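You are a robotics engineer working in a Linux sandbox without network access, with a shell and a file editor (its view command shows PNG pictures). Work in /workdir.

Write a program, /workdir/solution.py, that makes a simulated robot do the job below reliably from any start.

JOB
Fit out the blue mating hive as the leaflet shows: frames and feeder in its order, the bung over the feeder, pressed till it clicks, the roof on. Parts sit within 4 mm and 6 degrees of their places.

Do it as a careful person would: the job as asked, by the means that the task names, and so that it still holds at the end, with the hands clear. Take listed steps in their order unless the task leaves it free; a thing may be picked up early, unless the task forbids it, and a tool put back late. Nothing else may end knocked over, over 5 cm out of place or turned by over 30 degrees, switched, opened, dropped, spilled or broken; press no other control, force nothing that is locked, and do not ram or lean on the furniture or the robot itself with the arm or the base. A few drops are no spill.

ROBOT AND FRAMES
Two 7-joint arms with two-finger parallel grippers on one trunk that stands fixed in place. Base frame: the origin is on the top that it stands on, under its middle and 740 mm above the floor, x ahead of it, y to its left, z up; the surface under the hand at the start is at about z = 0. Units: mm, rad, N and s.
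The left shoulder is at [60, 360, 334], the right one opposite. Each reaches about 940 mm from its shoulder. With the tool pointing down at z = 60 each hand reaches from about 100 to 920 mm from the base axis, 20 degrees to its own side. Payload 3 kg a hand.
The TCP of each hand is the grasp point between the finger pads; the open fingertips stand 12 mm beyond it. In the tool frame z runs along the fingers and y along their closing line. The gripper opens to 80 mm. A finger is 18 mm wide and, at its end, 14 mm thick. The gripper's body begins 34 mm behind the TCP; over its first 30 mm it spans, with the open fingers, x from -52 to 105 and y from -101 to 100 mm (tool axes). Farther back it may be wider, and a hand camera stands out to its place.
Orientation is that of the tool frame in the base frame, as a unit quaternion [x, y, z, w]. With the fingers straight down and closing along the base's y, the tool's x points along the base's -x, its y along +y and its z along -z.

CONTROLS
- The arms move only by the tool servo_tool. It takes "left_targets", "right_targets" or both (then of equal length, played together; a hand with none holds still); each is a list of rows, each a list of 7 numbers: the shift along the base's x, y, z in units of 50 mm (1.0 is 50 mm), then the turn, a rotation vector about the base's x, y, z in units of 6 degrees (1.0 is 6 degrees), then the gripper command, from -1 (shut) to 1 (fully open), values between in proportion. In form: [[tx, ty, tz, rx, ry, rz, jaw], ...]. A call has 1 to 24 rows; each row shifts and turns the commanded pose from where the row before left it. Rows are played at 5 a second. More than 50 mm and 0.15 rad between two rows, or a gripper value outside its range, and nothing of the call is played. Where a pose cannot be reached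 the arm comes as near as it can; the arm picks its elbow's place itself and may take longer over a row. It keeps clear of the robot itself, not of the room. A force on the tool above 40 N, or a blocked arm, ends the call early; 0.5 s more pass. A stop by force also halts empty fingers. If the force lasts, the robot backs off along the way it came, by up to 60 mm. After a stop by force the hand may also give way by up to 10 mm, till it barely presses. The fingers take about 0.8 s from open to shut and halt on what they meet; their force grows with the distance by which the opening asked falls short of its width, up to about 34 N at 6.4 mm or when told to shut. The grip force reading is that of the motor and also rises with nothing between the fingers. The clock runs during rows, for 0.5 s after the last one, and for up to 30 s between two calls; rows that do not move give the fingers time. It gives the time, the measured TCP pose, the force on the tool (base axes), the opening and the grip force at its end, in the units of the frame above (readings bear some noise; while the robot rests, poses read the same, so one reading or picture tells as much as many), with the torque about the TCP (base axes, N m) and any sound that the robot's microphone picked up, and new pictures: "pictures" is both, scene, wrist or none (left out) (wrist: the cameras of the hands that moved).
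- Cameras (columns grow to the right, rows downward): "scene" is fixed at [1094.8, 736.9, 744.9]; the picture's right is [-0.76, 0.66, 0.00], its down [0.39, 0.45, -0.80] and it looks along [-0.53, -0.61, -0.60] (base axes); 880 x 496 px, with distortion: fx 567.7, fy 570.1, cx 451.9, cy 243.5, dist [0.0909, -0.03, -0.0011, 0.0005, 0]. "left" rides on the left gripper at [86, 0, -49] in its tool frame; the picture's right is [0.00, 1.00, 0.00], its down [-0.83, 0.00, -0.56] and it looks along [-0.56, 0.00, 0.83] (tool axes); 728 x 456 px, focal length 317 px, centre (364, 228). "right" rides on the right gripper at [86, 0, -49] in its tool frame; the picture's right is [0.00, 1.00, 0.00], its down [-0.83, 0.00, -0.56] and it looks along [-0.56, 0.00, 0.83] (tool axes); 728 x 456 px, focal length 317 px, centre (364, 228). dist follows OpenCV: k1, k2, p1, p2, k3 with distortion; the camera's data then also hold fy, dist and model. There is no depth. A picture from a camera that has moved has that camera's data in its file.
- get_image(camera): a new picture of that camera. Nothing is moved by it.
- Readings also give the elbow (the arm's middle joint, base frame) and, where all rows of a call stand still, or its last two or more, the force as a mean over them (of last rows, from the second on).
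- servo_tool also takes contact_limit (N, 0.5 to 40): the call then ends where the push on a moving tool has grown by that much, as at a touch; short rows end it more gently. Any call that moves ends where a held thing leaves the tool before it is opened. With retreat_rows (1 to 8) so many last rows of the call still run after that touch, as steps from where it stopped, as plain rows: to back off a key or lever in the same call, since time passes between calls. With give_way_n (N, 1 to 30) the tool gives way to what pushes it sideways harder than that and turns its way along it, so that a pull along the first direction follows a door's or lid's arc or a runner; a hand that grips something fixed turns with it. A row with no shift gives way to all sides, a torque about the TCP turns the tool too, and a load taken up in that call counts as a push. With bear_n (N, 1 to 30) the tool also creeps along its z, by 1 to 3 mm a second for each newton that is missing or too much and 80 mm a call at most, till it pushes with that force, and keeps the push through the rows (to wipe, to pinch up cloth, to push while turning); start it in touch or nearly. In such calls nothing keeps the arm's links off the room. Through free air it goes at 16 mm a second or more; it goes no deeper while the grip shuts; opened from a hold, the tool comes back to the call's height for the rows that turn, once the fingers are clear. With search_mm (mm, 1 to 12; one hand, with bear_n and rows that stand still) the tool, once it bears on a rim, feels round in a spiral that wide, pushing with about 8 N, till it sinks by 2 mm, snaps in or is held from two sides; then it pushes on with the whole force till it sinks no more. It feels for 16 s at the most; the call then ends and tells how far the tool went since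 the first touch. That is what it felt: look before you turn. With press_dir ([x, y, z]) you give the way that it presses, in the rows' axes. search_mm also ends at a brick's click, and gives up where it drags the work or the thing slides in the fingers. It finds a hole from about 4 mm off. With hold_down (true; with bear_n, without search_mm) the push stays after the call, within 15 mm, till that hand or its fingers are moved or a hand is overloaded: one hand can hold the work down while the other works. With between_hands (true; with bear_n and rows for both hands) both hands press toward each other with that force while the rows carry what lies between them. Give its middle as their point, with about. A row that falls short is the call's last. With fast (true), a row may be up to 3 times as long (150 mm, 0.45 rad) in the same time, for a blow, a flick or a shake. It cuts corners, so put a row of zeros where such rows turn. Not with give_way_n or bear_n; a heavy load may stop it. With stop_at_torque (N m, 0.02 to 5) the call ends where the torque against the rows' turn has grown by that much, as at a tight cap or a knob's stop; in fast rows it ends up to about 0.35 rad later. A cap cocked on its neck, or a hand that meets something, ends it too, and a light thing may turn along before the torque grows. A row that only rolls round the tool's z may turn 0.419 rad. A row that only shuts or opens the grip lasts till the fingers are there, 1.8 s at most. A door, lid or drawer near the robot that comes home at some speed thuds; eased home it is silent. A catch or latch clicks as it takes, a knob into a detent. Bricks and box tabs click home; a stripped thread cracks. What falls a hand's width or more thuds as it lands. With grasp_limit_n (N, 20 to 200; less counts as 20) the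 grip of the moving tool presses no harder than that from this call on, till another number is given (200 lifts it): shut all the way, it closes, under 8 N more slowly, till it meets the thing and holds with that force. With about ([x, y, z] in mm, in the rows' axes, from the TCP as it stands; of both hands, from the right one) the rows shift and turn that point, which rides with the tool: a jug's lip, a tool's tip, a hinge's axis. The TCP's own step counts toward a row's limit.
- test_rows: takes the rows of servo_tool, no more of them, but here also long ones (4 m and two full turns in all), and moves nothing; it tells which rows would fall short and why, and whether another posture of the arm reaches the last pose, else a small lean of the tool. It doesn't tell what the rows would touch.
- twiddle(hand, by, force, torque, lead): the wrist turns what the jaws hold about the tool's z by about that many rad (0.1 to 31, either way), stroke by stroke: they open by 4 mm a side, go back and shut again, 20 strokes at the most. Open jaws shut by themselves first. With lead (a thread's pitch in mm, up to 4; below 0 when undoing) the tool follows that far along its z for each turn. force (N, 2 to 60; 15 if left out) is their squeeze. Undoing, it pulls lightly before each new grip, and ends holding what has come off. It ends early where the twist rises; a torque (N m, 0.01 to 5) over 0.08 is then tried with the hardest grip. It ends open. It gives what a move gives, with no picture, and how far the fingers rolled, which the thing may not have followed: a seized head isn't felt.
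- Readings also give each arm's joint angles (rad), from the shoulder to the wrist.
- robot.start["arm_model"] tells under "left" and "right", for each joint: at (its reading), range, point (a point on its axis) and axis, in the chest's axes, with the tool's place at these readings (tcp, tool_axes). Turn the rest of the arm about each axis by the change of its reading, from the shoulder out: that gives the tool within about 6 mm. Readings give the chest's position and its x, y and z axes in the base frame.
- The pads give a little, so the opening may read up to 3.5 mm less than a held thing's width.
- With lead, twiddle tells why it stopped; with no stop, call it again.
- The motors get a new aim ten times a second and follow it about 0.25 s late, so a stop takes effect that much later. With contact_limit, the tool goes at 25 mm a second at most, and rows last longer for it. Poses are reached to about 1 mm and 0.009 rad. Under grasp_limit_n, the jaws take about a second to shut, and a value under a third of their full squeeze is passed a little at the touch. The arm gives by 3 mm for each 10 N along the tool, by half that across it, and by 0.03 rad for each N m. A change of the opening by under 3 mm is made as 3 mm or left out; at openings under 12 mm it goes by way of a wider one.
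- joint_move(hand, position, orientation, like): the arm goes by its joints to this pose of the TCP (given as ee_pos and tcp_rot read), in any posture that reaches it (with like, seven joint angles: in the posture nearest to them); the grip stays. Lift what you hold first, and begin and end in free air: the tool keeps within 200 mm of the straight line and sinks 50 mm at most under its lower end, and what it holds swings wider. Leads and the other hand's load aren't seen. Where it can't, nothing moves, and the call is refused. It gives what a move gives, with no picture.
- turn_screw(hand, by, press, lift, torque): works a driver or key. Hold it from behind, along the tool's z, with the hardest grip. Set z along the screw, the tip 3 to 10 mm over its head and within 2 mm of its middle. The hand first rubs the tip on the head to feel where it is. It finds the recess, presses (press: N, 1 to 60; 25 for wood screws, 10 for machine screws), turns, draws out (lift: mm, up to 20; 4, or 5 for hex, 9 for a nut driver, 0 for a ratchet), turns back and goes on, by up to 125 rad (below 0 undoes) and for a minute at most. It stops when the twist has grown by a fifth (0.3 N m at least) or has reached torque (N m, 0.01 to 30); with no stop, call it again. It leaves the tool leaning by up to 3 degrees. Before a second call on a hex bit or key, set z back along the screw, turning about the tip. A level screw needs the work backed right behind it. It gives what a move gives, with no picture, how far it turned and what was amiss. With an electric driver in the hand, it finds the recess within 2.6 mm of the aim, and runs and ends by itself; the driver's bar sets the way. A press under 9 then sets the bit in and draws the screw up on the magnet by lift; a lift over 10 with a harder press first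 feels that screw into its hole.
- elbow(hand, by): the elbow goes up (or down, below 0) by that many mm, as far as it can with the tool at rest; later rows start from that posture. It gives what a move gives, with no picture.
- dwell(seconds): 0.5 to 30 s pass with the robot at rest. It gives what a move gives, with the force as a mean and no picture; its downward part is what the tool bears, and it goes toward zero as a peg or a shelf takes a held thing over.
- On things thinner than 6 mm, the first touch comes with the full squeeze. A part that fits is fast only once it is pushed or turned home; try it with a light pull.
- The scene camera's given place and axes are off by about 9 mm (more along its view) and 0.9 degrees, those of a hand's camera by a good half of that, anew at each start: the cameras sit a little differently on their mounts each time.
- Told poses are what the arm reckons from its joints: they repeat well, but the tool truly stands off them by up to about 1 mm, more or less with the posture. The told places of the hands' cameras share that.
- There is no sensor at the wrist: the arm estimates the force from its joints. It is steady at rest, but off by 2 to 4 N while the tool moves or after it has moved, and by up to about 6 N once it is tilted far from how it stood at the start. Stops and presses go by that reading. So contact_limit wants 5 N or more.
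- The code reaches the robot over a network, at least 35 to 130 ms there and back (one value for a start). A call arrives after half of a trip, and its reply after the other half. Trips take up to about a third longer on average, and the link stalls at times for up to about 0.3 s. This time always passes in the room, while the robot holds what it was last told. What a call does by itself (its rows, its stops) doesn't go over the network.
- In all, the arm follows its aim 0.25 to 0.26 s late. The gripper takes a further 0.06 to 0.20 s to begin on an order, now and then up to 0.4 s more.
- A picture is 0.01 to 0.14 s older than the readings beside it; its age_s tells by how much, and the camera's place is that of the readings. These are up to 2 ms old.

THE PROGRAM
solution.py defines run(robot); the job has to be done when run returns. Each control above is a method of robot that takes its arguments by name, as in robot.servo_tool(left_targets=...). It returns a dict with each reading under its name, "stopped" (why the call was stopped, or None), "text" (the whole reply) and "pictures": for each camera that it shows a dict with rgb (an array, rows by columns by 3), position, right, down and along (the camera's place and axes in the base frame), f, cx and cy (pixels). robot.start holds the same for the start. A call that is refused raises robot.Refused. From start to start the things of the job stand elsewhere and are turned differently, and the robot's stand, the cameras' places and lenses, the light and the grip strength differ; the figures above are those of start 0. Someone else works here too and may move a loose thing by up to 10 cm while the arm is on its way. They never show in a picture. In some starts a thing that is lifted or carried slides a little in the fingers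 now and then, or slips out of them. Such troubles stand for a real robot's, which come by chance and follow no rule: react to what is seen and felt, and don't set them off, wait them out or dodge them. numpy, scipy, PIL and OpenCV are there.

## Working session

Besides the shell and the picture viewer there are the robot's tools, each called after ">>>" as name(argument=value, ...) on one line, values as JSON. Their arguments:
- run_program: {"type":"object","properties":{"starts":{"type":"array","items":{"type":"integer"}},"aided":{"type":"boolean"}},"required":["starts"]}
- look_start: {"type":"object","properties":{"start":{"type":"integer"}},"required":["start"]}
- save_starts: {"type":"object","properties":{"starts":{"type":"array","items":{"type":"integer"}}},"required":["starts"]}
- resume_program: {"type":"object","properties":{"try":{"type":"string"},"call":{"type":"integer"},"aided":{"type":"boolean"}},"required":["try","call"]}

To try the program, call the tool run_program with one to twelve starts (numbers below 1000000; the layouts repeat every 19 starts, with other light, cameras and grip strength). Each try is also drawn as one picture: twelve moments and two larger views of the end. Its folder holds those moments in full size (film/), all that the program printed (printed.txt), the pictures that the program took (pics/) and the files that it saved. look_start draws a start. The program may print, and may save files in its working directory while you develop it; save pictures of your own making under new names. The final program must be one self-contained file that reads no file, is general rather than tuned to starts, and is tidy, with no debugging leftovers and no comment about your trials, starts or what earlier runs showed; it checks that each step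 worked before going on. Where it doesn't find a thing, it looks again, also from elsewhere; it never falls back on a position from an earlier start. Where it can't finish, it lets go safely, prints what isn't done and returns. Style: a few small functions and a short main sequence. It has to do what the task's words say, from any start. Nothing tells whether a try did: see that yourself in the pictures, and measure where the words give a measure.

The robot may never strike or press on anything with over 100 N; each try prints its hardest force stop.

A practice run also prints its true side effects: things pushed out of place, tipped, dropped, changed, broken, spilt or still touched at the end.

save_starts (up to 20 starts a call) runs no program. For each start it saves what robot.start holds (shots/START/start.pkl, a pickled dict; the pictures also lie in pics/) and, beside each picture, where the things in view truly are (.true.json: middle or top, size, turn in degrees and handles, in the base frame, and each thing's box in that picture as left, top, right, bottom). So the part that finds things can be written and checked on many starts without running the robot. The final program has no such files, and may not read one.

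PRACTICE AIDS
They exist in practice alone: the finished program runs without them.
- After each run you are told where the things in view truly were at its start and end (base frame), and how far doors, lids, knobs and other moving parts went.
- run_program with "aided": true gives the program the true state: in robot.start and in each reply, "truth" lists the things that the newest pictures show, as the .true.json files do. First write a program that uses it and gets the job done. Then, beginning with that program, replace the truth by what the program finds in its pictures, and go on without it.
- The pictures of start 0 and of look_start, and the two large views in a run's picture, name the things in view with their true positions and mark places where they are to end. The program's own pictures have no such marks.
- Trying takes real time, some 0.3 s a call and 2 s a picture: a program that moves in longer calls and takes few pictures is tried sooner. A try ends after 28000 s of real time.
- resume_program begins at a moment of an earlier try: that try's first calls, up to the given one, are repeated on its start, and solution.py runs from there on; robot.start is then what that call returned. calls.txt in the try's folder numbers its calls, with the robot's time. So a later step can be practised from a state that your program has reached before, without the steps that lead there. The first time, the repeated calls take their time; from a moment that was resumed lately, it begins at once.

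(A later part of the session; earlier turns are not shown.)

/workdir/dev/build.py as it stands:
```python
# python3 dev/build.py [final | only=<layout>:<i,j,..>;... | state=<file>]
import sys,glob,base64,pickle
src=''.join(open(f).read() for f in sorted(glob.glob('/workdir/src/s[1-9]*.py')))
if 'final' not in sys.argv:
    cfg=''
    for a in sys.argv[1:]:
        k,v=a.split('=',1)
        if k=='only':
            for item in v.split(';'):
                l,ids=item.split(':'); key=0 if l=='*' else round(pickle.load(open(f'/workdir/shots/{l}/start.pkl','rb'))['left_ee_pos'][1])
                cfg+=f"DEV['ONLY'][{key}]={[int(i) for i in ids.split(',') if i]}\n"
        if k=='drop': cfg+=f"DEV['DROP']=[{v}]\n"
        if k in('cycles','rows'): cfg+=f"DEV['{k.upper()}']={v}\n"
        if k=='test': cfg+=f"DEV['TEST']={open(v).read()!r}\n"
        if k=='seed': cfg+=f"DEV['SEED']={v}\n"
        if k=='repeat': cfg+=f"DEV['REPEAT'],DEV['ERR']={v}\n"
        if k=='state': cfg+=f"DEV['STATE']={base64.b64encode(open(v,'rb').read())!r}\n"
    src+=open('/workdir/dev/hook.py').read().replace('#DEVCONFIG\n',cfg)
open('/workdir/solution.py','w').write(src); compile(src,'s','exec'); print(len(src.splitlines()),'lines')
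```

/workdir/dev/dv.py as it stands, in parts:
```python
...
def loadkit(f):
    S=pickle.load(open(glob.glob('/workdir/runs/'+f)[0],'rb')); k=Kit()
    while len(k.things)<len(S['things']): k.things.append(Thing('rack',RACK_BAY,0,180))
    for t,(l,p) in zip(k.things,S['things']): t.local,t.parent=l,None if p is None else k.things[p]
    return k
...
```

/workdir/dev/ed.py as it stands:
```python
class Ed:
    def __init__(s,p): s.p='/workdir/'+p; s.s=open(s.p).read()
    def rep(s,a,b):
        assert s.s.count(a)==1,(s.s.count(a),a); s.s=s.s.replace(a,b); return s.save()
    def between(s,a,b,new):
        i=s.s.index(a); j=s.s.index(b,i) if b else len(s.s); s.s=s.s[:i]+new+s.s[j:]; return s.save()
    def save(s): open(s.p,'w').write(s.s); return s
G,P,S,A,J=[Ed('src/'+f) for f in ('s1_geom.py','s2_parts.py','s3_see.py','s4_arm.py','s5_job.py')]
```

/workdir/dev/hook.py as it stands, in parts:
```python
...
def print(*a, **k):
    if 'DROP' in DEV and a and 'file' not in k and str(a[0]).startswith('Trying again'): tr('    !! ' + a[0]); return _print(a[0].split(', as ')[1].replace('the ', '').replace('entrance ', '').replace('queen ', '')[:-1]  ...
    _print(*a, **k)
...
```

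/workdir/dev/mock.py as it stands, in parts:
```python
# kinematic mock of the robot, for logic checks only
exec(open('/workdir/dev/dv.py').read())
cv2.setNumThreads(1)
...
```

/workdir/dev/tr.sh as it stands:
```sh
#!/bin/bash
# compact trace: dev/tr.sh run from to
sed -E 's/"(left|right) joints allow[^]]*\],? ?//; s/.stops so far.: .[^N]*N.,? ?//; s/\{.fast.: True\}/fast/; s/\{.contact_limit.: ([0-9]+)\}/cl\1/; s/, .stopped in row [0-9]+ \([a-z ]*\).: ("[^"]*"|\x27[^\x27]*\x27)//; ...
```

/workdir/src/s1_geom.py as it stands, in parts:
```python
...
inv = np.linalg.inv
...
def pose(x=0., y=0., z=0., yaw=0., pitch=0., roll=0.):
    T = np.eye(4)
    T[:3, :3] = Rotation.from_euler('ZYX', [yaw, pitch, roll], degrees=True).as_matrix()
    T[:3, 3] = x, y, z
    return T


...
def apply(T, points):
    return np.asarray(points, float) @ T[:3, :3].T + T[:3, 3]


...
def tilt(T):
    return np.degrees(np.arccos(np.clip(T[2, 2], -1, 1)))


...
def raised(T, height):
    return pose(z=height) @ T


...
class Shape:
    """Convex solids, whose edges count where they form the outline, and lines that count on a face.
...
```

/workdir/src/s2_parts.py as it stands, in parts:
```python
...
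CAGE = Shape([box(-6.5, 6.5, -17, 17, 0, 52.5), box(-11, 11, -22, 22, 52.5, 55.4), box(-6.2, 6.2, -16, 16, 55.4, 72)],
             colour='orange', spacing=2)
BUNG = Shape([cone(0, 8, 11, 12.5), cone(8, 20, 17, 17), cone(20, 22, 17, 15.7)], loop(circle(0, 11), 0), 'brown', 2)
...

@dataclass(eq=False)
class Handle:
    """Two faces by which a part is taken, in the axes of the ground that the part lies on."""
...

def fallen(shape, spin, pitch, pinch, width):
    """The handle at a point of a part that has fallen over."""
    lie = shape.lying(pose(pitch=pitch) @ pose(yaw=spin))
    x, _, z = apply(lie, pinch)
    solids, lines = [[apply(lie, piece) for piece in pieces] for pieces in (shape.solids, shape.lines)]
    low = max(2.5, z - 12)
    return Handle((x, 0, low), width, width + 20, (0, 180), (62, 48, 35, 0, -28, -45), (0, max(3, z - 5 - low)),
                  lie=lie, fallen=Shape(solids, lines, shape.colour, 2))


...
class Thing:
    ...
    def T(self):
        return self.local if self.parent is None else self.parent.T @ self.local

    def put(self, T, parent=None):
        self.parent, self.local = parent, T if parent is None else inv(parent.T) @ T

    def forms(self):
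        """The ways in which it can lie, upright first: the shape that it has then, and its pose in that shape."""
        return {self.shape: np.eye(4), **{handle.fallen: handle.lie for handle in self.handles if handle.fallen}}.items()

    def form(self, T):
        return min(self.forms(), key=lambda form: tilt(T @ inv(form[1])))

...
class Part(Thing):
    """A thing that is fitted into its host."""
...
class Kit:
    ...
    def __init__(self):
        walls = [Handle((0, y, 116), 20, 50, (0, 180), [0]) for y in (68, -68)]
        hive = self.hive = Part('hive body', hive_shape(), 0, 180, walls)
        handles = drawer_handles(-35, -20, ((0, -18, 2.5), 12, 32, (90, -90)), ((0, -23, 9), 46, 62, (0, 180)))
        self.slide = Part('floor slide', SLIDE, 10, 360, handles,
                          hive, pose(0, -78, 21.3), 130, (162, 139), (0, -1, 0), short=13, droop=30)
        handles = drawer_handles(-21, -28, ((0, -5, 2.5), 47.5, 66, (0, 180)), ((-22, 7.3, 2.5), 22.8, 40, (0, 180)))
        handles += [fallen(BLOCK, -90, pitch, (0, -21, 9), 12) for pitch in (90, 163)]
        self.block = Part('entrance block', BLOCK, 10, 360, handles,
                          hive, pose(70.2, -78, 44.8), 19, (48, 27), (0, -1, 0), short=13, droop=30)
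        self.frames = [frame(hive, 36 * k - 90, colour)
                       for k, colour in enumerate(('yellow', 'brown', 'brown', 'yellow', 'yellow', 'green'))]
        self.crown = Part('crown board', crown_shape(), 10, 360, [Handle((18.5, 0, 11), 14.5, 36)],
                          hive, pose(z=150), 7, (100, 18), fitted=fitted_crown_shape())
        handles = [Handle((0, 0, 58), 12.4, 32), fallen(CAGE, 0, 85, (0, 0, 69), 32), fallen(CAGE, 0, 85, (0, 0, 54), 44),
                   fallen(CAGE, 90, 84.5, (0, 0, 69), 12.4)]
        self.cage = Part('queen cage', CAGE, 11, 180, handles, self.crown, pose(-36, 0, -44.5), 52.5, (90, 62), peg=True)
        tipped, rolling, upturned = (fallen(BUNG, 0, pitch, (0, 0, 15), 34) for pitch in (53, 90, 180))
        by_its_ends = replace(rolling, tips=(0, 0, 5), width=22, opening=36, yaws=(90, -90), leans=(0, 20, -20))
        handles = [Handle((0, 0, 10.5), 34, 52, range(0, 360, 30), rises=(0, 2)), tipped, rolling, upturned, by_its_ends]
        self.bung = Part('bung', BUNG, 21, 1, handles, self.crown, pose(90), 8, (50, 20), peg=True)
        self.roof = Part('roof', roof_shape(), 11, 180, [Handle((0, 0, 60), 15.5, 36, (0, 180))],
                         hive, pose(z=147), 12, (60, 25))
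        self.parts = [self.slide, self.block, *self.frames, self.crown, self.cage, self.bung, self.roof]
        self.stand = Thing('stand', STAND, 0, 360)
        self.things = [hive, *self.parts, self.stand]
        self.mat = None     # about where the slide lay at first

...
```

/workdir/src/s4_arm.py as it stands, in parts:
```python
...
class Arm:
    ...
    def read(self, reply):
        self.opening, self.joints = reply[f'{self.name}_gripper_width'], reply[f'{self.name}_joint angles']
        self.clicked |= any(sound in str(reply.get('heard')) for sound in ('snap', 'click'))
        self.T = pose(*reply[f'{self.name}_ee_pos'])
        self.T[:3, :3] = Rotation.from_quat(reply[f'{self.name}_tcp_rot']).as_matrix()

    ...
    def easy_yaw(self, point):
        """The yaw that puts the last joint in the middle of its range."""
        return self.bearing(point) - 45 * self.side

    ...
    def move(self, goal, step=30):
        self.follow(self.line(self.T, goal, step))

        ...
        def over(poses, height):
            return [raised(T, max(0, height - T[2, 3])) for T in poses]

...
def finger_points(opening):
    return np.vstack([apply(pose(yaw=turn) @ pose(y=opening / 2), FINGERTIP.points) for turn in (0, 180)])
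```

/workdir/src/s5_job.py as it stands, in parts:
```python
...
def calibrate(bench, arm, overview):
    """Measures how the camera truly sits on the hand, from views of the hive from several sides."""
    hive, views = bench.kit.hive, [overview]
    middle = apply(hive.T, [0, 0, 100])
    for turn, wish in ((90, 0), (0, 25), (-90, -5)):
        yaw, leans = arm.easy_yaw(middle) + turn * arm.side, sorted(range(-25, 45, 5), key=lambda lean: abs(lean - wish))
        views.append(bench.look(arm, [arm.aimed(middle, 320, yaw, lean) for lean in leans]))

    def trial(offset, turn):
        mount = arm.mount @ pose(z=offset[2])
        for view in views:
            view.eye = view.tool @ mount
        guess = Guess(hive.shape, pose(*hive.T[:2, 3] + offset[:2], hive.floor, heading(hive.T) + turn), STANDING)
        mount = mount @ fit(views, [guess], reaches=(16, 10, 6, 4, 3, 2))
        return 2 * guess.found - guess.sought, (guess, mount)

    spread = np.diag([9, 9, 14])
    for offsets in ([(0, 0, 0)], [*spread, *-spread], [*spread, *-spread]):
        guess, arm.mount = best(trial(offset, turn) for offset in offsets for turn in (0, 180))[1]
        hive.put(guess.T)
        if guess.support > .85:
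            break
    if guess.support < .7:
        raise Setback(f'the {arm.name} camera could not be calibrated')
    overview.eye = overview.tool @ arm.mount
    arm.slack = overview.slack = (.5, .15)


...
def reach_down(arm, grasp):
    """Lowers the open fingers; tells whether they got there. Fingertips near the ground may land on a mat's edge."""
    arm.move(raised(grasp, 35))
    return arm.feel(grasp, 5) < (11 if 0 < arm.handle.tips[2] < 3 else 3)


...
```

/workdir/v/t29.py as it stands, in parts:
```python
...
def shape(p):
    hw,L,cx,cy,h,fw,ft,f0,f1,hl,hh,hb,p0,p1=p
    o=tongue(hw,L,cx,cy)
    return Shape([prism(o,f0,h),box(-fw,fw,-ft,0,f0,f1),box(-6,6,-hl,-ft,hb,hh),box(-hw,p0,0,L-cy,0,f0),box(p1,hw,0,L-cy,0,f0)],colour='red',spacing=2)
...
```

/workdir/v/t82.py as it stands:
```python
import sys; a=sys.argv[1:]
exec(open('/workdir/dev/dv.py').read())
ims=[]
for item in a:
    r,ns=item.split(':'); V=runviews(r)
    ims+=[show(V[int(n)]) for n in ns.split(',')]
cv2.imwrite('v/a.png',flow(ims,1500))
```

>>> resume_program(try="024_start116", call=247)

```text
start 116: the program ran to its end; ended at 803 s after 62 calls; force stops 2, the hardest at 40 N; side effects: none; picture: runs/027_start116/film.png
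truly, at the start (base frame, mm): hive body middle [416.0, -93.0, 79.0], turned 90.0 degrees; floor slide middle [612.0, -145.0, 21.0], turned 2.0 degrees; entrance block middle [612.0, -1.0, 20.0], turned 92.0 degrees; yellow wax frame middle [394.0, 207.0, 69.0], turned 92.0 degrees; brown comb frame middle [397.0, 127.0, 69.0], turned 92.0 degrees; brown comb frame middle [392.0, 287.0, 69.0], turned 92.0 degrees; yellow wax frame middle [391.0, 327.0, 69.0], turned 92.0 degrees; yellow wax frame middle [395.0, 167.0, 69.0], turned 92.0 degrees; frame feeder middle [393.0, 247.0, 69.0], turned 92.0 degrees; crown board middle [602.0, 291.0, 24.0], turned 98.0 degrees; queen cage middle [649.0, -331.0, 46.0], turned 85.0 degrees; hive roof middle [494.0, -543.0, 49.0], turned 94.0 degrees; cork bung middle [486.0, -342.0, 32.0], turned 96.0 degrees; front hive board middle [611.0, -99.0, 5.0], turned 92.0 degrees; right hive board middle [484.0, 230.0, 54.0], turned 92.0 degrees
truly, at the end (base frame, mm): hive body middle [415.0, -93.0, 79.0], turned 91.0 degrees; floor slide middle [442.0, -93.0, 31.0], turned 91.0 degrees; entrance block middle [488.0, -21.0, 54.0], turned 91.0 degrees; brown comb frame middle [406.0, -111.0, 103.0], turned 91.0 degrees; frame feeder middle [404.0, -3.0, 103.0], turned 91.0 degrees; crown board middle [405.0, -92.0, 164.0], turned 91.0 degrees; queen cage middle [665.0, -275.0, 14.0], turned -81.0 degrees; hive roof middle [494.0, -543.0, 49.0], turned 94.0 degrees; cork bung middle [486.0, -342.0, 32.0], turned 96.0 degrees; stone dish middle [420.0, 650.0, 146.0], turned 166.0 degrees; new carrot seed tin middle [230.0, 630.0, 141.0], turned 106.0 degrees; new spinach seed tin middle [230.0, 682.0, 141.0], turned 88.0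 degrees; new squash seed tin middle [230.0, 734.0, 141.0], turned 85.0 degrees
Trying again, as something is in the way of the queen cage.
Trying again, as something is in the way of the queen cage.
Trying again, as something is in the way of the queen cage.
9@796 Stopped, as something is in the way of the queen cage. Not fitted: queen cage, bung, roof
```

```bash
cd /workdir; W=170 dev/tr.sh 027_start116 0 34 | grep -v 'fast' | cut -c1-170; python3 v/t82.py 027_start116:$(grep 'confirm PIC' runs/027_start116/trace.txt | sed -n '2p;3p' | sed 's/ .*//; s/#//' | paste -sd,)
```

```text
=== 9 queen cage from call 0
#2 take>confirm PIC right
#4 take>confirm>track_down>look_down PIC right
#6 take>confirm>track_down>look_again>look_down PIC right
 put track_down queen cage [670.9 -308.3 15.8 -73.4 79.7 -172.1] mark 0.88
#8 stand_up>shift>take>confirm PIC right
 put confirm queen cage [669.2 -308.8 19.7 -75.9 80.1 -174.4] mark 0.78
#9 t605 stand_up>shift>take><genexpr>>reach_down>move r2 [659.5 -241 44.4 98.4 15.1 0.1] F [-1.4 -0.9 0.8] w 52 
#10 t607 stand_up>shift>take><genexpr>>reach_down>feel r7 cl9 [660.4 -240.1 23.8 98.2 14.9 -0.3] F [-0.9 0 0.9] w 52 {'stopped': "r7 TOUCH"}
#11 t608 stand_up>shift>take><genexpr>>reach_down>move r2 [656.6 -242 44.4 98.4 14.8 0.1] F [-1.2 -1.6 -1.5] w 52 
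#12 t609 stand_up>shift>take><genexpr>>reach_down>feel r7 cl9 [658.7 -241.3 24.1 98.4 14.7 0] F [-0.3 -0.6 1.1] w 52 {'stopped': "r6 TOUCH"}
#13 t610 stand_up>shift>take><genexpr>>reach_down>move r2 [659.9 -241.3 44.5 98.4 14.8 0.1] F [-1.4 -0.8 -1.2] w 52 
#14 t612 stand_up>shift>take><genexpr>>reach_down>feel r7 cl9 [661.1 -240.9 23.8 98.3 15.3 -0.3] F [-2.1 -0.8 2.7] w 52 {'stopped': "r6 TOUCH"}
#15 t614 stand_up>shift>take>move r3 [660.4 -240.7 73.6 98.3 15.2 -0.1] F [-0.9 -1.2 -0.9] w 52 
#17 refresh>look_down PIC right
 put refresh hive body [405.3 -93.5 0 90.5 0 0] mark 0.98
#19 track_down>look_down PIC right
#21 track_down>look_again>look_down PIC right
 put track_down queen cage [669.9 -309.1 20 -76 79.6 -174.6] mark 0.94
#23 stand_up>shift>take>confirm PIC right
 put confirm queen cage [669.2 -308.5 21.1 -77.6 79.2 -176.1] mark 0.72
#24 t670 stand_up>shift>take><genexpr>>reach_down>move r2 [659.1 -241.6 44.8 98.5 16 0.1] F [-0.9 0 0.5] w 52 
#25 t672 stand_up>shift>take><genexpr>>reach_down>feel r7 cl9 [660 -240.8 24.1 98.4 16 0] F [-1 -0.5 0.9] w 52 {'stopped': "r6 TOUCH"}
#26 t673 stand_up>shift>take><genexpr>>reach_down>move r2 [657.2 -241.4 44.6 98.2 15.5 0] F [-0.7 0.3 0.4] w 52 
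#27 t675 stand_up>shift>take><genexpr>>reach_down>feel r7 cl9 [658.4 -240.7 24.1 98 15.7 -0.2] F [-1.3 -0.8 0.6] w 52 {'stopped': "r7 TOUCH"}
#28 t676 stand_up>shift>take><genexpr>>reach_down>move r2 [660.1 -240.8 44.7 98.6 16 0.2] F [-1.2 -1.9 -0.9] w 52 
#29 t677 stand_up>shift>take><genexpr>>reach_down>feel r7 cl9 [660.7 -240.9 24.2 98 15.7 -0.2] F [-2.2 -1.4 0.8] w 52 {'stopped': 'r6 the force on the tool passed its lim
#30 t679 stand_up>shift>take>move r3 [660.2 -241.1 73.8 98 15.7 -0.1] F [-1.4 -0.9 -0.4] w 52 
#32 refresh>look_down PIC right
 put refresh hive body [405.1 -93 0.1 90.5 0 0] mark 0.98
#34 track_down>look_down PIC right
```

View /workdir/v/a.png

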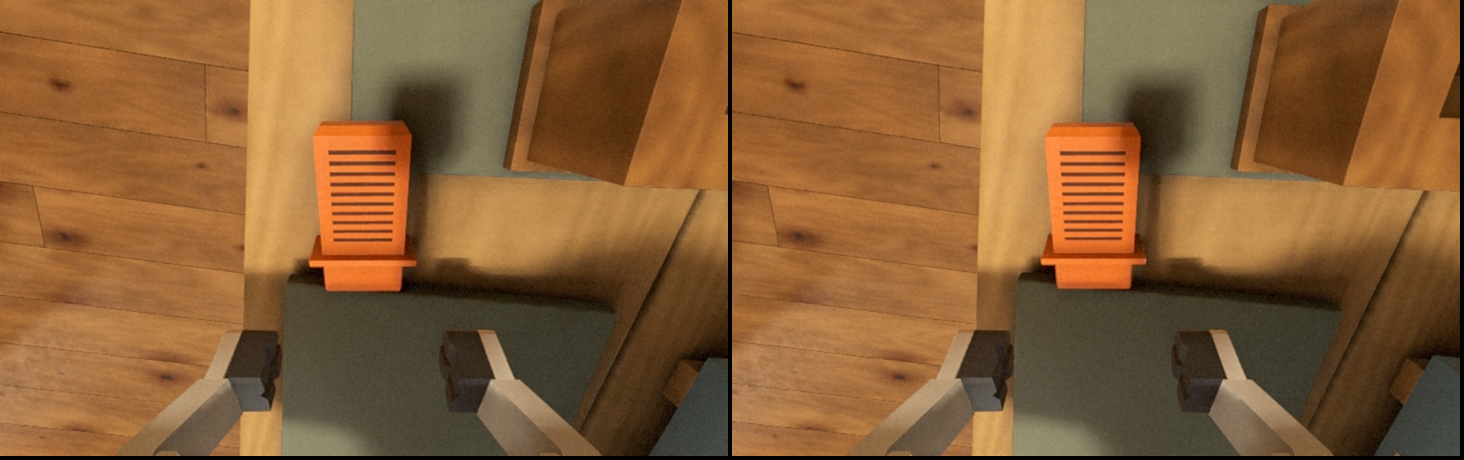

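```bash
cd /workdir && export OMP_NUM_THREADS=1; sed -n '/^def loadkit/,/^def /p' dev/dv.py | head -20; grep -n 'reach_down>move' runs/027_start116/trace.txt | cut -c1-140 | awk 'NR%3==1'; cat > v/t88.py <<'EOF'
exec(open('/workdir/dev/dv.py').read())
kit=loadkit('/workdir/runs/024_start116/state_9_237.pkl')
if isinstance(kit,tuple): kit=kit[0]
c=kit.cage; c.put(pose(669.9,-309.1,20,-76,79.6,-174.6))
print([ (k,h.fallen is c.form(c.T)[0]) for k,h in enumerate(c.handles)])
for sh,lie in c.forms(): print(tilt(c.T@inv(lie)))
EOF
python3 v/t88.py
```

```text
def loadkit(f):
    S=pickle.load(open(glob.glob('/workdir/runs/'+f)[0],'rb')); k=Kit()
    while len(k.things)<len(S['things']): k.things.append(Thing('rack',RACK_BAY,0,180))
    for t,(l,p) in zip(k.things,S['things']): t.local,t.parent=l,None if p is None else k.things[p]
    return k
def P6(T): return np.r_[T[:3,3],Rotation.from_matrix(T[:3,:3]).as_euler('ZYX',degrees=True)].round(1)
12:#9 t605 stand_up>shift>take><genexpr>>reach_down>move r2  [ 659.5 -241.0   44.4   98.4   15.1    0.1] F [-1.4 -0.9  0.8] w 52.0 
30:#24 t670 stand_up>shift>take><genexpr>>reach_down>move r2  [ 659.1 -241.6   44.8   98.5   16.0    0.1] F [-0.9  0.0  0.5] w 52.0 
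48:#39 t725 stand_up>shift>take><genexpr>>reach_down>move r2  [ 659.3 -241.6   45.1   98.3   16.0   -0.3] F [-0.7 -0.6 -0.1] w 52.0 
66:#54 t787 stand_up>shift>take><genexpr>>reach_down>move r2  [ 660.7 -242.3   44.2  -81.9  -16.2   -0.3] F [-1.8 -1.1  1.1] w 52.0 Traceback (most recent call last):
  File "/workdir/v/t88.py", line 2, in <module>
    kit=loadkit('/workdir/runs/024_start116/state_9_237.pkl')
  File "<string>", line 104, in loadkit
IndexError: list index out of range
```

```bash
cd /workdir && cat > /tmp/e.py <<'EOF'
exec(open('/workdir/dev/ed.py').read())
P.between("def fallen(shape, spin","@dataclass(eq=False)\nclass Thing",'''@cache
def toppled(shape, spin, pitch):
    """The pose of a shape that has fallen over in this way, and the shape that it has then."""
    lie = shape.lying(pose(pitch=pitch) @ pose(yaw=spin))
    solids, lines = [[apply(lie, piece) for piece in pieces] for pieces in (shape.solids, shape.lines)]
    return lie, Shape(solids, lines, shape.colour, 2)


def fallen(shape, spin, pitch, pinch, width):
    """The handle at a point of a part that has fallen over."""
    lie, lying = toppled(shape, spin, pitch)
    x, _, z = apply(lie, pinch)
    low = max(2.5, z - 12)
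    return Handle((x, 0, low), width, width + 20, (0, 180), (62, 48, 35, 0, -28, -45), (0, max(3, z - 5 - low)),
                  lie=lie, fallen=lying)


''')
J.rep('''    arm.move(raised(grasp, 35))
    return arm.feel''','''    grasp = raised(grasp, max(0, 2 - apply(grasp, finger_points(arm.opening))[:, 2].min()))
    arm.move(raised(grasp, 35))
    return arm.feel''')
EOF
python3 /tmp/e.py; python3 dev/build.py state=runs/024_start116/state_9_237.pkl 'only=*:9,10,11'
```

```text
1550 lines
```

>>> resume_program(try="024_start116", call=247)

```text
start 116: the program ran to its end; ended at 657 s after 53 calls; force stops 0; side effects: none; picture: runs/028_start116/film.png
truly, at the start (base frame, mm): hive body middle [416.0, -93.0, 79.0], turned 90.0 degrees; floor slide middle [612.0, -145.0, 21.0], turned 2.0 degrees; entrance block middle [612.0, -1.0, 20.0], turned 92.0 degrees; yellow wax frame middle [394.0, 207.0, 69.0], turned 92.0 degrees; brown comb frame middle [397.0, 127.0, 69.0], turned 92.0 degrees; brown comb frame middle [392.0, 287.0, 69.0], turned 92.0 degrees; yellow wax frame middle [391.0, 327.0, 69.0], turned 92.0 degrees; yellow wax frame middle [395.0, 167.0, 69.0], turned 92.0 degrees; frame feeder middle [393.0, 247.0, 69.0], turned 92.0 degrees; crown board middle [602.0, 291.0, 24.0], turned 98.0 degrees; queen cage middle [649.0, -331.0, 46.0], turned 85.0 degrees; hive roof middle [494.0, -543.0, 49.0], turned 94.0 degrees; cork bung middle [486.0, -342.0, 32.0], turned 96.0 degrees; front hive board middle [611.0, -99.0, 5.0], turned 92.0 degrees; right hive board middle [484.0, 230.0, 54.0], turned 92.0 degrees
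truly, at the end (base frame, mm): hive body middle [415.0, -93.0, 79.0], turned 91.0 degrees; floor slide middle [442.0, -93.0, 31.0], turned 91.0 degrees; entrance block middle [488.0, -21.0, 54.0], turned 91.0 degrees; hive roof middle [406.0, -93.0, 184.0], turned 91.0 degrees; stone dish middle [420.0, 650.0, 146.0], turned 166.0 degrees; new carrot seed tin middle [230.0, 630.0, 141.0], turned 106.0 degrees; new spinach seed tin middle [230.0, 682.0, 141.0], turned 88.0 degrees; new squash seed tin middle [230.0, 734.0, 141.0], turned 85.0 degrees
9@576 10@621 11@651
```

```bash
cd /workdir && python3 dev/build.py final; awk 'length>120{print FILENAME": "FNR": "length}' src/*.py; python3 -m pyflakes solution.py 2>&1 | head; cp -r src v/src_029; python3 dev/build.py
```

```text
1436 lines
src/s2_parts.py: 133: 121
src/s2_parts.py: 214: 122
src/s2_parts.py: 216: 121
src/s2_parts.py: 219: 121
src/s5_job.py: 178: 121
python3.13: No module named pyflakes
1548 lines
```

```bash
cd /workdir && cat > /tmp/e.py <<'EOF'
exec(open('/workdir/dev/ed.py').read())
P.rep("""        return {self.shape: np.eye(4), **{handle.fallen: handle.lie for handle in self.handles if handle.fallen}}.items()
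""","""        return ({self.shape: np.eye(4)} | {h.fallen: h.lie for h in self.handles if h.fallen}).items()
""")
P.between("        handles = [Handle((0, 0, 58), 12.4, 32)","        self.bung = Part(",'''        handles = [Handle((0, 0, 58), 12.4, 32), fallen(CAGE, 90, 84.5, (0, 0, 69), 12.4),
                   fallen(CAGE, 0, 85, (0, 0, 69), 32), fallen(CAGE, 0, 85, (0, 0, 54), 44)]
        self.cage = Part('queen cage', CAGE, 11, 180, handles,
                         self.crown, pose(-36, 0, -44.5), 52.5, (90, 62), peg=True)
        tipped, rolling, upturned = (fallen(BUNG, 0, pitch, (0, 0, 15), 34) for pitch in (53, 90, 180))
        by_its_ends = replace(rolling, tips=(0, 0, 5), width=22, opening=36, yaws=(90, -90), leans=(0, 20, -20))
        handles = [Handle((0, 0, 10.5), 34, 52, range(0, 360, 30), rises=(0, 2)),
                   tipped, rolling, upturned, by_its_ends]
''')
J.rep("""        yaw, leans = arm.easy_yaw(middle) + turn * arm.side, sorted(range(-25, 45, 5), key=lambda lean: abs(lean - wish))
""","""        yaw = arm.easy_yaw(middle) + turn * arm.side
        leans = sorted(range(-25, 45, 5), key=lambda lean: abs(lean - wish))
""")
EOF
python3 /tmp/e.py; rm -r v/src_029; cp -r src v/src_029; python3 dev/build.py; export OMP_NUM_THREADS=1; (timeout 500 python3 dev/mock.py 5 > v/m1.txt 2>&1 & timeout 500 python3 dev/mock.py 18 > v/m2.txt 2>&1; wait); grep -h -e END -e '!!' -e Stop -e Error -e Trying v/m1.txt v/m2.txt
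```

```text
1551 lines
END 5 sim 446 calls 202 pics 64 real 115 seated 12 warn 0
END 18 sim 422 calls 194 pics 63 real 120 seated 12 warn 0
```

>>> run_program(starts=[111,112,115,117,118,120,121,122,123,124,138,131])

```text
start 111: the program ran to its end; ended at 632 s after 304 calls; force stops 0; side effects: none; picture: runs/029_start111/film.png
truly, at the start (base frame, mm): hive body middle [397.0, -12.0, 79.0], turned 93.0 degrees; floor slide middle [593.0, -41.0, 21.0], turned -4.0 degrees; entrance block middle [609.0, 102.0, 20.0], turned 86.0 degrees; yellow wax frame middle [393.0, 323.0, 69.0], turned 97.0 degrees; brown comb frame middle [403.0, 243.0, 69.0], turned 97.0 degrees; brown comb frame middle [382.0, 402.0, 69.0], turned 97.0 degrees; yellow wax frame middle [377.0, 442.0, 69.0], turned 97.0 degrees; yellow wax frame middle [398.0, 283.0, 69.0], turned 97.0 degrees; frame feeder middle [387.0, 362.0, 69.0], turned 97.0 degrees; crown board middle [591.0, 372.0, 24.0], turned 89.0 degrees; queen cage middle [583.0, -245.0, 50.0], turned 84.0 degrees; hive roof middle [518.0, -391.0, 49.0], turned 174.0 degrees; cork bung middle [493.0, -235.0, 32.0], turned 84.0 degrees; right hive board middle [479.0, 354.0, 54.0], turned 97.0 degrees; front hive board middle [596.0, 5.0, 5.0], turned 86.0 degrees; stone dish middle [420.0, 750.0, 146.0], turned 166.0 degrees
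truly, at the end (base frame, mm): hive body middle [395.0, -12.0, 79.0], turned 94.0 degrees; floor slide middle [422.0, -10.0, 31.0], turned 94.0 degrees; entrance block middle [465.0, 63.0, 54.0], turned 94.0 degrees; crown board middle [387.0, -12.0, 164.0], turned 94.0 degrees; queen cage middle [389.0, -48.0, 142.0], turned 94.0 degrees; hive roof middle [385.0, -11.0, 184.0], turned -86.0 degrees; cork bung middle [381.0, 78.0, 162.0], turned 66.0 degrees; stone dish middle [420.0, 750.0, 146.0], turned 166.0 degrees
0@226 1@264 2@287 3@314 4@340 5@363 6@391 7@416 8@445 9@482 10@527 Trying again, as the roof slipped out.
11@626

start 112: the program ran to its end; ended at 553 s after 277 calls; force stops 0; side effects: none; picture: runs/029_start112/film.png
truly, at the start (base frame, mm): hive body middle [393.0, -21.0, 79.0], turned 93.0 degrees; floor slide middle [614.0, -56.0, 21.0], turned 2.0 degrees; entrance block middle [614.0, 88.0, 20.0], turned 92.0 degrees; yellow wax frame middle [399.0, 355.0, 69.0], turned 84.0 degrees; brown comb frame middle [391.0, 276.0, 69.0], turned 84.0 degrees; brown comb frame middle [407.0, 435.0, 69.0], turned 84.0 degrees; yellow wax frame middle [411.0, 475.0, 69.0], turned 84.0 degrees; yellow wax frame middle [395.0, 316.0, 69.0], turned 84.0 degrees; frame feeder middle [403.0, 395.0, 69.0], turned 84.0 degrees; crown board middle [603.0, 400.0, 24.0], turned 78.0 degrees; queen cage middle [641.0, -244.0, 46.0], turned -159.0 degrees; hive roof middle [521.0, -411.0, 49.0], turned -179.0 degrees; cork bung middle [477.0, -261.0, 32.0], turned 91.0 degrees; right hive board middle [490.0, 366.0, 54.0], turned 84.0 degrees; stone dish middle [420.0, 750.0, 146.0], turned 166.0 degrees; front hive board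 middle [612.0, -10.0, 5.0], turned 92.0 degrees
truly, at the end (base frame, mm): hive body middle [391.0, -20.0, 79.0], turned 94.0 degrees; floor slide middle [418.0, -18.0, 31.0], turned 94.0 degrees; entrance block middle [461.0, 55.0, 54.0], turned 94.0 degrees; yellow wax frame middle [379.0, 33.0, 103.0], turned 94.0 degrees; frame feeder middle [376.0, 69.0, 103.0], turned 94.0 degrees; crown board middle [382.0, -21.0, 164.0], turned 94.0 degrees; queen cage middle [385.0, -57.0, 142.0], turned -86.0 degrees; hive roof middle [382.0, -20.0, 184.0], turned -86.0 degrees; cork bung middle [375.0, 68.0, 162.0], turned 66.0 degrees; stone dish middle [420.0, 750.0, 146.0], turned 166.0 degrees; new carrot seed tin middle [230.0, 730.0, 141.0], turned 106.0 degrees; new spinach seed tin middle [230.0, 782.0, 141.0], turned 88.0 degrees
0@207 1@243 2@268 3@296 4@322 5@345 6@369 7@395 8@422 9@457 10@507 11@546

start 115: the program ran to its end; ended at 563 s after 282 calls; force stops 0; side effects: none; picture: runs/029_start115/film.png
truly, at the start (base frame, mm): hive body middle [392.0, 190.0, 79.0], turned 92.0 degrees; floor slide middle [591.0, 166.0, 21.0], turned -6.0 degrees; entrance block middle [610.0, 309.0, 20.0], turned 84.0 degrees; yellow wax frame middle [389.0, 513.0, 69.0], turned 87.0 degrees; brown comb frame middle [385.0, 434.0, 69.0], turned 87.0 degrees; brown comb frame middle [393.0, 593.0, 69.0], turned 87.0 degrees; yellow wax frame middle [395.0, 633.0, 69.0], turned 87.0 degrees; yellow wax frame middle [387.0, 474.0, 69.0], turned 87.0 degrees; frame feeder middle [391.0, 553.0, 69.0], turned 87.0 degrees; crown board middle [570.0, 525.0, 24.0], turned 87.0 degrees; queen cage middle [632.0, -1.0, 46.0], turned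 -128.0 degrees; hive roof middle [571.0, -252.0, 49.0], turned 139.0 degrees; cork bung middle [473.0, -29.0, 32.0], turned 96.0 degrees; right hive board middle [480.0, 529.0, 54.0], turned 87.0 degrees; front hive board middle [595.0, 212.0, 5.0], turned 84.0 degrees; left hive board middle [524.0, -132.0, 33.0], turned 96.0 degrees
truly, at the end (base frame, mm): hive body middle [390.0, 190.0, 79.0], turned 93.0 degrees; floor slide middle [417.0, 192.0, 31.0], turned 92.0 degrees; entrance block middle [462.0, 263.0, 54.0], turned 93.0 degrees; yellow wax frame middle [379.0, 244.0, 103.0], turned 93.0 degrees; frame feeder middle [377.0, 280.0, 103.0], turned 92.0 degrees; crown board middle [381.0, 190.0, 164.0], turned 93.0 degrees; queen cage middle [382.0, 155.0, 142.0], turned -87.0 degrees; hive roof middle [382.0, 191.0, 184.0], turned 93.0 degrees; cork bung middle [377.0, 280.0, 162.0], turned 125.0 degrees; right hive board middle [480.0, 529.0, 54.0], turned 87.0 degrees
0@202 1@229 Trying again, as the yellow frame slipped out.
2@288 3@315 4@341 5@363 6@395 7@426 8@455 9@481 10@516 11@556

start 117: the program ran to its end; ended at 509 s after 258 calls; force stops 0; side effects: none; picture: runs/029_start117/film.png
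truly, at the start (base frame, mm): hive body middle [401.0, 215.0, 79.0], turned 90.0 degrees; floor slide middle [598.0, 139.0, 21.0], turned -175.0 degrees; entrance block middle [602.0, 287.0, 20.0], turned 90.0 degrees; yellow wax frame middle [404.0, 503.0, 69.0], turned 108.0 degrees; brown comb frame middle [429.0, 427.0, 69.0], turned 108.0 degrees; brown comb frame middle [379.0, 579.0, 69.0], turned 108.0 degrees; yellow wax frame middle [367.0, 617.0, 69.0], turned 108.0 degrees; yellow wax frame middle [417.0, 465.0, 69.0], turned 108.0 degrees; frame feeder middle [392.0, 541.0, 69.0], turned 108.0 degrees; crown board middle [569.0, 578.0, 24.0], turned 108.0 degrees; queen cage middle [621.0, -26.0, 46.0], turned 69.0 degrees; hive roof middle [527.0, -187.0, 49.0], turned -169.0 degrees; cork bung middle [458.0, -45.0, 32.0], turned 101.0 degrees; front hive board middle [597.0, 189.0, 5.0], turned 90.0 degrees; right hive board middle [484.0, 550.0, 54.0], turned 108.0 degrees; left hive board middle [519.0, -144.0, 33.0], turned 101.0 degrees
truly, at the end (base frame, mm): hive body middle [400.0, 215.0, 79.0], turned 91.0 degrees; floor slide middle [427.0, 215.0, 31.0], turned 91.0 degrees; entrance block middle [474.0, 286.0, 54.0], turned 91.0 degrees; hive roof middle [391.0, 215.0, 184.0], turned -90.0 degrees; right hive board middle [484.0, 550.0, 54.0], turned 108.0 degrees
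0@181 1@207 2@233 3@259 4@285 5@314 6@343 7@366 8@394 9@422 10@472 11@503

start 118: the program ran to its end; ended at 499 s after 256 calls; force stops 0; side effects: none; picture: runs/029_start118/film.png
truly, at the start (base frame, mm): hive body middle [383.0, 235.0, 79.0], turned 88.0 degrees; floor slide middle [639.0, 157.0, 21.0], turned 107.0 degrees; entrance block middle [606.0, 312.0, 20.0], turned 92.0 degrees; yellow wax frame middle [391.0, 500.0, 69.0], turned 91.0 degrees; brown comb frame middle [392.0, 420.0, 69.0], turned 91.0 degrees; brown comb frame middle [390.0, 580.0, 69.0], turned 91.0 degrees; yellow wax frame middle [389.0, 620.0, 69.0], turned 91.0 degrees; yellow wax frame middle [391.0, 460.0, 69.0], turned 91.0 degrees; frame feeder middle [390.0, 540.0, 69.0], turned 91.0 degrees; crown board middle [546.0, 569.0, 24.0], turned -87.0 degrees; queen cage middle [598.0, -153.0, 46.0], turned -56.0 degrees; hive roof middle [444.0, -260.0, 49.0], turned 94.0 degrees; cork bung middle [439.0, -51.0, 32.0], turned 94.0 degrees; front hive board middle [604.0, 214.0, 5.0], turned 92.0 degrees; right hive board middle [480.0, 522.0, 54.0], turned 91.0 degrees; left hive board middle [486.0, -156.0, 33.0], turned 94.0 degrees
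truly, at the end (base frame, mm): hive body middle [382.0, 236.0, 79.0], turned 88.0 degrees; floor slide middle [409.0, 235.0, 31.0], turned 88.0 degrees; entrance block middle [459.0, 303.0, 54.0], turned 88.0 degrees; hive roof middle [372.0, 235.0, 184.0], turned 88.0 degrees; right hive board middle [479.0, 522.0, 54.0], turned 91.0 degrees
0@158 1@184 2@209 3@232 4@256 5@280 6@304 Trying again, as the feeder slipped out.
7@355 8@386 9@413 10@453 11@493

start 120: the program ran to its end; ended at 501 s after 254 calls; force stops 0; side effects: none; picture: runs/029_start120/film.png
truly, at the start (base frame, mm): hive body middle [412.0, 247.0, 79.0], turned 88.0 degrees; floor slide middle [608.0, 133.0, 21.0], turned 2.0 degrees; entrance block middle [629.0, 294.0, 20.0], turned -12.0 degrees; yellow wax frame middle [398.0, 549.0, 69.0], turned 95.0 degrees; brown comb frame middle [405.0, 469.0, 69.0], turned 95.0 degrees; brown comb frame middle [391.0, 629.0, 69.0], turned 95.0 degrees; yellow wax frame middle [387.0, 669.0, 69.0], turned 95.0 degrees; yellow wax frame middle [401.0, 509.0, 69.0], turned 95.0 degrees; frame feeder middle [394.0, 589.0, 69.0], turned 95.0 degrees; crown board middle [575.0, 585.0, 24.0], turned 95.0 degrees; queen cage middle [579.0, -30.0, 50.0], turned 95.0 degrees; hive roof middle [596.0, -260.0, 49.0], turned 128.0 degrees; cork bung middle [489.0, -37.0, 32.0], turned 95.0 degrees; right hive board middle [486.0, 577.0, 54.0], turned 95.0 degrees; front hive board middle [606.0, 179.0, 5.0], turned 92.0 degrees; left hive board middle [537.0, -142.0, 33.0], turned 95.0 degrees
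truly, at the end (base frame, mm): hive body middle [410.0, 247.0, 79.0], turned 89.0 degrees; floor slide middle [437.0, 246.0, 31.0], turned 89.0 degrees; entrance block middle [486.0, 316.0, 54.0], turned 89.0 degrees; frame feeder middle [403.0, 337.0, 103.0], turned 89.0 degrees; crown board middle [400.0, 246.0, 164.0], turned 89.0 degrees; queen cage middle [399.0, 210.0, 142.0], turned 89.0 degrees; hive roof middle [401.0, 248.0, 184.0], turned 89.0 degrees; cork bung middle [402.0, 336.0, 162.0], turned 65.0 degrees; right hive board middle [486.0, 577.0, 54.0], turned 95.0 degrees
0@177 1@203 2@230 3@254 4@279 5@302 6@330 7@354 8@381 9@408 10@454 11@494

start 121: the program ran to its end; ended at 440 s after 236 calls; force stops 0; side effects: none; picture: runs/029_start121/film.png
truly, at the start (base frame, mm): hive body middle [389.0, 218.0, 79.0], turned 91.0 degrees; floor slide middle [619.0, 129.0, 21.0], turned 96.0 degrees; entrance block middle [671.0, 277.0, 20.0], turned -124.0 degrees; yellow wax frame middle [425.0, 494.0, 69.0], turned 101.0 degrees; brown comb frame middle [440.0, 415.0, 69.0], turned 101.0 degrees; brown comb frame middle [410.0, 572.0, 69.0], turned 101.0 degrees; yellow wax frame middle [402.0, 612.0, 69.0], turned 101.0 degrees; yellow wax frame middle [432.0, 454.0, 69.0], turned 101.0 degrees; frame feeder middle [417.0, 533.0, 69.0], turned 101.0 degrees; crown board middle [598.0, 547.0, 24.0], turned 101.0 degrees; queen cage middle [638.0, -107.0, 46.0], turned -90.0 degrees; hive roof middle [519.0, -253.0, 49.0], turned -25.0 degrees; cork bung middle [487.0, -61.0, 32.0], turned 80.0 degrees; right hive board middle [509.0, 530.0, 54.0], turned 101.0 degrees; front hive board middle [599.0, 193.0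, 5.0], turned 85.0 degrees; left hive board middle [508.0, -175.0, 33.0], turned 80.0 degrees
truly, at the end (base frame, mm): hive body middle [387.0, 217.0, 79.0], turned 92.0 degrees; floor slide middle [414.0, 218.0, 31.0], turned 92.0 degrees; entrance block middle [459.0, 290.0, 54.0], turned 92.0 degrees; hive roof middle [378.0, 216.0, 184.0], turned -88.0 degrees; right hive board middle [509.0, 530.0, 54.0], turned 101.0 degrees
0@143 1@170 2@195 3@218 4@242 5@265 6@288 7@312 8@339 9@367 10@406 11@434

start 122: the program ran to its end; ended at 510 s after 262 calls; force stops 0; side effects: none; picture: runs/029_start122/film.png
truly, at the start (base frame, mm): hive body middle [371.0, 250.0, 79.0], turned 92.0 degrees; floor slide middle [572.0, 193.0, 21.0], turned -3.0 degrees; entrance block middle [651.0, 331.0, 20.0], turned 83.0 degrees; yellow wax frame middle [348.0, 592.0, 69.0], turned 84.0 degrees; brown comb frame middle [339.0, 513.0, 69.0], turned 84.0 degrees; brown comb frame middle [357.0, 672.0, 69.0], turned 84.0 degrees; yellow wax frame middle [362.0, 712.0, 69.0], turned 84.0 degrees; yellow wax frame middle [344.0, 553.0, 69.0], turned 84.0 degrees; frame feeder middle [353.0, 632.0, 69.0], turned 84.0 degrees; crown board middle [529.0, 592.0, 24.0], turned 84.0 degrees; queen cage middle [604.0, 15.0, 46.0], turned 36.0 degrees; hive roof middle [487.0, -213.0, 49.0], turned 122.0 degrees; cork bung middle [451.0, -5.0, 32.0], turned 92.0 degrees; right hive board middle [440.0, 602.0, 54.0], turned 84.0 degrees; left hive board middle [495.0, -111.0, 33.0], turned 92.0 degrees; front hive board middle [575.0, 239.0, 5.0], turned 87.0 degrees
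truly, at the end (base frame, mm): hive body middle [369.0, 250.0, 79.0], turned 92.0 degrees; floor slide middle [396.0, 251.0, 31.0], turned 92.0 degrees; entrance block middle [441.0, 322.0, 54.0], turned 92.0 degrees; hive roof middle [361.0, 249.0, 184.0], turned 92.0 degrees; right hive board middle [440.0, 602.0, 54.0], turned 84.0 degrees
Trying again, as the floor slide slipped out.
0@215 1@240 2@266 3@291 4@314 5@338 6@365 7@388 8@414 9@440 10@475 11@504

start 123: the program ran to its end; ended at 559 s after 264 calls; force stops 0; side effects: none; picture: runs/029_start123/film.png
truly, at the start (base frame, mm): hive body middle [397.0, 239.0, 79.0], turned 86.0 degrees; floor slide middle [597.0, 101.0, 21.0], turned -176.0 degrees; entrance block middle [645.0, 265.0, 20.0], turned 160.0 degrees; yellow wax frame middle [418.0, 511.0, 69.0], turned 89.0 degrees; brown comb frame middle [417.0, 431.0, 69.0], turned 89.0 degrees; brown comb frame middle [419.0, 591.0, 69.0], turned 89.0 degrees; yellow wax frame middle [420.0, 631.0, 69.0], turned 89.0 degrees; yellow wax frame middle [418.0, 471.0, 69.0], turned 89.0 degrees; frame feeder middle [419.0, 551.0, 69.0], turned 89.0 degrees; crown board middle [598.0, 528.0, 24.0], turned 89.0 degrees; queen cage middle [613.0, -69.0, 46.0], turned -14.0 degrees; hive roof middle [557.0, -217.0, 49.0], turned -172.0 degrees; cork bung middle [434.0, -76.0, 32.0], turned 100.0 degrees; right hive board middle [508.0, 529.0, 54.0], turned 89.0 degrees; front hive board middle [598.0, 168.0, 5.0], turned 91.0 degrees; left hive board middle [492.0, -176.0, 33.0], turned 100.0 degrees
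truly, at the end (base frame, mm): hive body middle [395.0, 239.0, 79.0], turned 87.0 degrees; floor slide middle [422.0, 238.0, 31.0], turned 87.0 degrees; entrance block middle [474.0, 305.0, 54.0], turned 87.0 degrees; hive roof middle [386.0, 240.0, 184.0], turned -93.0 degrees; right hive board middle [508.0, 530.0, 54.0], turned 89.0 degrees
Trying again, as the floor slide slipped out.
0@235 1@262 2@291 3@317 4@342 5@368 6@392 7@416 8@445 9@472 10@522 11@553

start 124: the program ran to its end; ended at 540 s after 274 calls; force stops 0; side effects: none; picture: runs/029_start124/film.png
truly, at the start (base frame, mm): hive body middle [396.0, 236.0, 79.0], turned 88.0 degrees; floor slide middle [613.0, 128.0, 21.0], turned 3.0 degrees; entrance block middle [610.0, 272.0, 20.0], turned 93.0 degrees; yellow wax frame middle [414.0, 518.0, 69.0], turned 91.0 degrees; brown comb frame middle [415.0, 438.0, 69.0], turned 91.0 degrees; brown comb frame middle [412.0, 598.0, 69.0], turned 91.0 degrees; yellow wax frame middle [411.0, 638.0, 69.0], turned 91.0 degrees; yellow wax frame middle [414.0, 478.0, 69.0], turned 91.0 degrees; frame feeder middle [413.0, 558.0, 69.0], turned 91.0 degrees; crown board middle [593.0, 542.0, 24.0], turned 91.0 degrees; queen cage middle [627.0, -17.0, 46.0], turned 17.0 degrees; hive roof middle [594.0, -217.0, 47.0], turned -85.0 degrees; cork bung middle [457.0, -32.0, 32.0], turned 93.0 degrees; right hive board middle [503.0, 540.0, 54.0], turned 91.0 degrees; front hive board middle [610.0, 174.0, 5.0], turned 93.0 degrees; left hive board middle [503.0, -137.0, 33.0], turned 93.0 degrees
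truly, at the end (base frame, mm): hive body middle [393.0, 237.0, 79.0], turned 89.0 degrees; floor slide middle [421.0, 237.0, 31.0], turned 89.0 degrees; entrance block middle [469.0, 306.0, 54.0], turned 89.0 degrees; frame feeder middle [386.0, 327.0, 103.0], turned 89.0 degrees; crown board middle [384.0, 237.0, 164.0], turned 89.0 degrees; queen cage middle [383.0, 201.0, 142.0], turned 89.0 degrees; hive roof middle [384.0, 237.0, 184.0], turned -91.0 degrees; cork bung middle [385.0, 327.0, 162.0], turned 118.0 degrees; right hive board middle [503.0, 540.0, 54.0], turned 91.0 degrees
0@178 1@203 2@231 3@281 4@315 5@338 6@363 7@390 8@417 9@443 10@492 11@533

start 138: the program ran to its end; ended at 416 s after 191 calls; force stops 5, the hardest at 40 N; side effects: none; picture: runs/029_start138/film.png
truly, at the start (base frame, mm): hive body middle [307.0, 277.0, 79.0], turned 179.0 degrees; floor slide middle [580.0, 168.0, 21.0], turned -10.0 degrees; entrance block middle [647.0, 302.0, 20.0], turned -157.0 degrees; yellow wax frame middle [401.0, 504.0, 69.0], turned 90.0 degrees; brown comb frame middle [400.0, 424.0, 69.0], turned 90.0 degrees; brown comb frame middle [401.0, 584.0, 69.0], turned 90.0 degrees; yellow wax frame middle [401.0, 624.0, 69.0], turned 90.0 degrees; yellow wax frame middle [400.0, 464.0, 69.0], turned 90.0 degrees; frame feeder middle [401.0, 544.0, 69.0], turned 90.0 degrees; crown board middle [603.0, 521.0, 24.0], turned 96.0 degrees; queen cage middle [568.0, -49.0, 50.0], turned 93.0 degrees; hive roof middle [526.0, -203.0, 49.0], turned -177.0 degrees; cork bung middle [478.0, -53.0, 32.0], turned 93.0 degrees; left hive board middle [524.0, -159.0, 33.0], turned 93.0 degrees; front hive board middle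 [588.0, 213.0, 5.0], turned 80.0 degrees; right hive board middle [491.0, 523.0, 54.0], turned 90.0 degrees
truly, at the end (base frame, mm): hive body middle [407.0, 265.0, 79.0], turned 90.0 degrees; floor slide middle [434.0, 265.0, 31.0], turned 90.0 degrees; entrance block middle [481.0, 335.0, 54.0], turned 90.0 degrees; yellow wax frame middle [401.0, 504.0, 69.0], turned 90.0 degrees; brown comb frame middle [400.0, 424.0, 69.0], turned 90.0 degrees; brown comb frame middle [398.0, 211.0, 103.0], turned 90.0 degrees; yellow wax frame middle [398.0, 175.0, 103.0], turned 90.0 degrees; yellow wax frame middle [400.0, 464.0, 69.0], turned 90.0 degrees; frame feeder middle [401.0, 544.0, 69.0], turned 90.0 degrees; crown board middle [603.0, 521.0, 24.0], turned 96.0 degrees; queen cage middle [568.0, -49.0, 50.0], turned 93.0 degrees; hive roof middle [526.0, -203.0, 49.0], turned -177.0 degrees; cork bung middle [478.0, -53.0, 32.0], turned 93.0 degrees; right hive board middle [491.0, 523.0, 54.0], turned 90.0 degrees
0@245 1@270 2@302 3@326 Trying again, as the brown frame cannot be taken.
Trying again, as the left arm was held up.
Trying again, as the left arm was held up.
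Trying again, as the left arm was held up.
4@411 Stopped, as the left arm was held up. Not fitted: brown frame, yellow frame, yellow frame, feeder, crown board, queen cage, bung, roof

start 131: the program ran to its end; ended at 567 s after 285 calls; force stops 0; side effects: none; picture: runs/029_start131/film.png
truly, at the start (base frame, mm): hive body middle [393.0, -21.0, 79.0], turned 93.0 degrees; floor slide middle [614.0, -56.0, 21.0], turned 2.0 degrees; entrance block middle [614.0, 88.0, 20.0], turned 92.0 degrees; yellow wax frame middle [399.0, 355.0, 69.0], turned 84.0 degrees; brown comb frame middle [391.0, 276.0, 69.0], turned 84.0 degrees; brown comb frame middle [407.0, 435.0, 69.0], turned 84.0 degrees; yellow wax frame middle [411.0, 475.0, 69.0], turned 84.0 degrees; yellow wax frame middle [395.0, 316.0, 69.0], turned 84.0 degrees; frame feeder middle [403.0, 395.0, 69.0], turned 84.0 degrees; crown board middle [603.0, 400.0, 24.0], turned 78.0 degrees; queen cage middle [641.0, -244.0, 46.0], turned -159.0 degrees; hive roof middle [521.0, -411.0, 49.0], turned -179.0 degrees; cork bung middle [477.0, -261.0, 32.0], turned 91.0 degrees; front hive board middle [612.0, -10.0, 5.0], turned 92.0 degrees; right hive board middle [490.0, 366.0, 54.0], turned 84.0 degrees; stone dish middle [420.0, 750.0, 146.0], turned 166.0 degrees
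truly, at the end (base frame, mm): hive body middle [391.0, -21.0, 79.0], turned 94.0 degrees; floor slide middle [418.0, -19.0, 31.0], turned 94.0 degrees; entrance block middle [460.0, 55.0, 54.0], turned 94.0 degrees; yellow wax frame middle [378.0, 32.0, 103.0], turned 94.0 degrees; frame feeder middle [375.0, 69.0, 103.0], turned 94.0 degrees; crown board middle [381.0, -21.0, 164.0], turned 94.0 degrees; queen cage middle [384.0, -58.0, 142.0], turned -86.0 degrees; hive roof middle [382.0, -20.0, 184.0], turned -86.0 degrees; cork bung middle [374.0, 68.0, 162.0], turned 66.0 degrees; stone dish middle [420.0, 750.0, 146.0], turned 166.0 degrees; new carrot seed tin middle [230.0, 730.0, 141.0], turned 106.0 degrees; new spinach seed tin middle [230.0, 782.0, 141.0], turned 88.0 degrees
0@205 1@242 2@270 3@295 4@322 5@353 6@378 7@406 8@433 9@468 10@522 11@561
```

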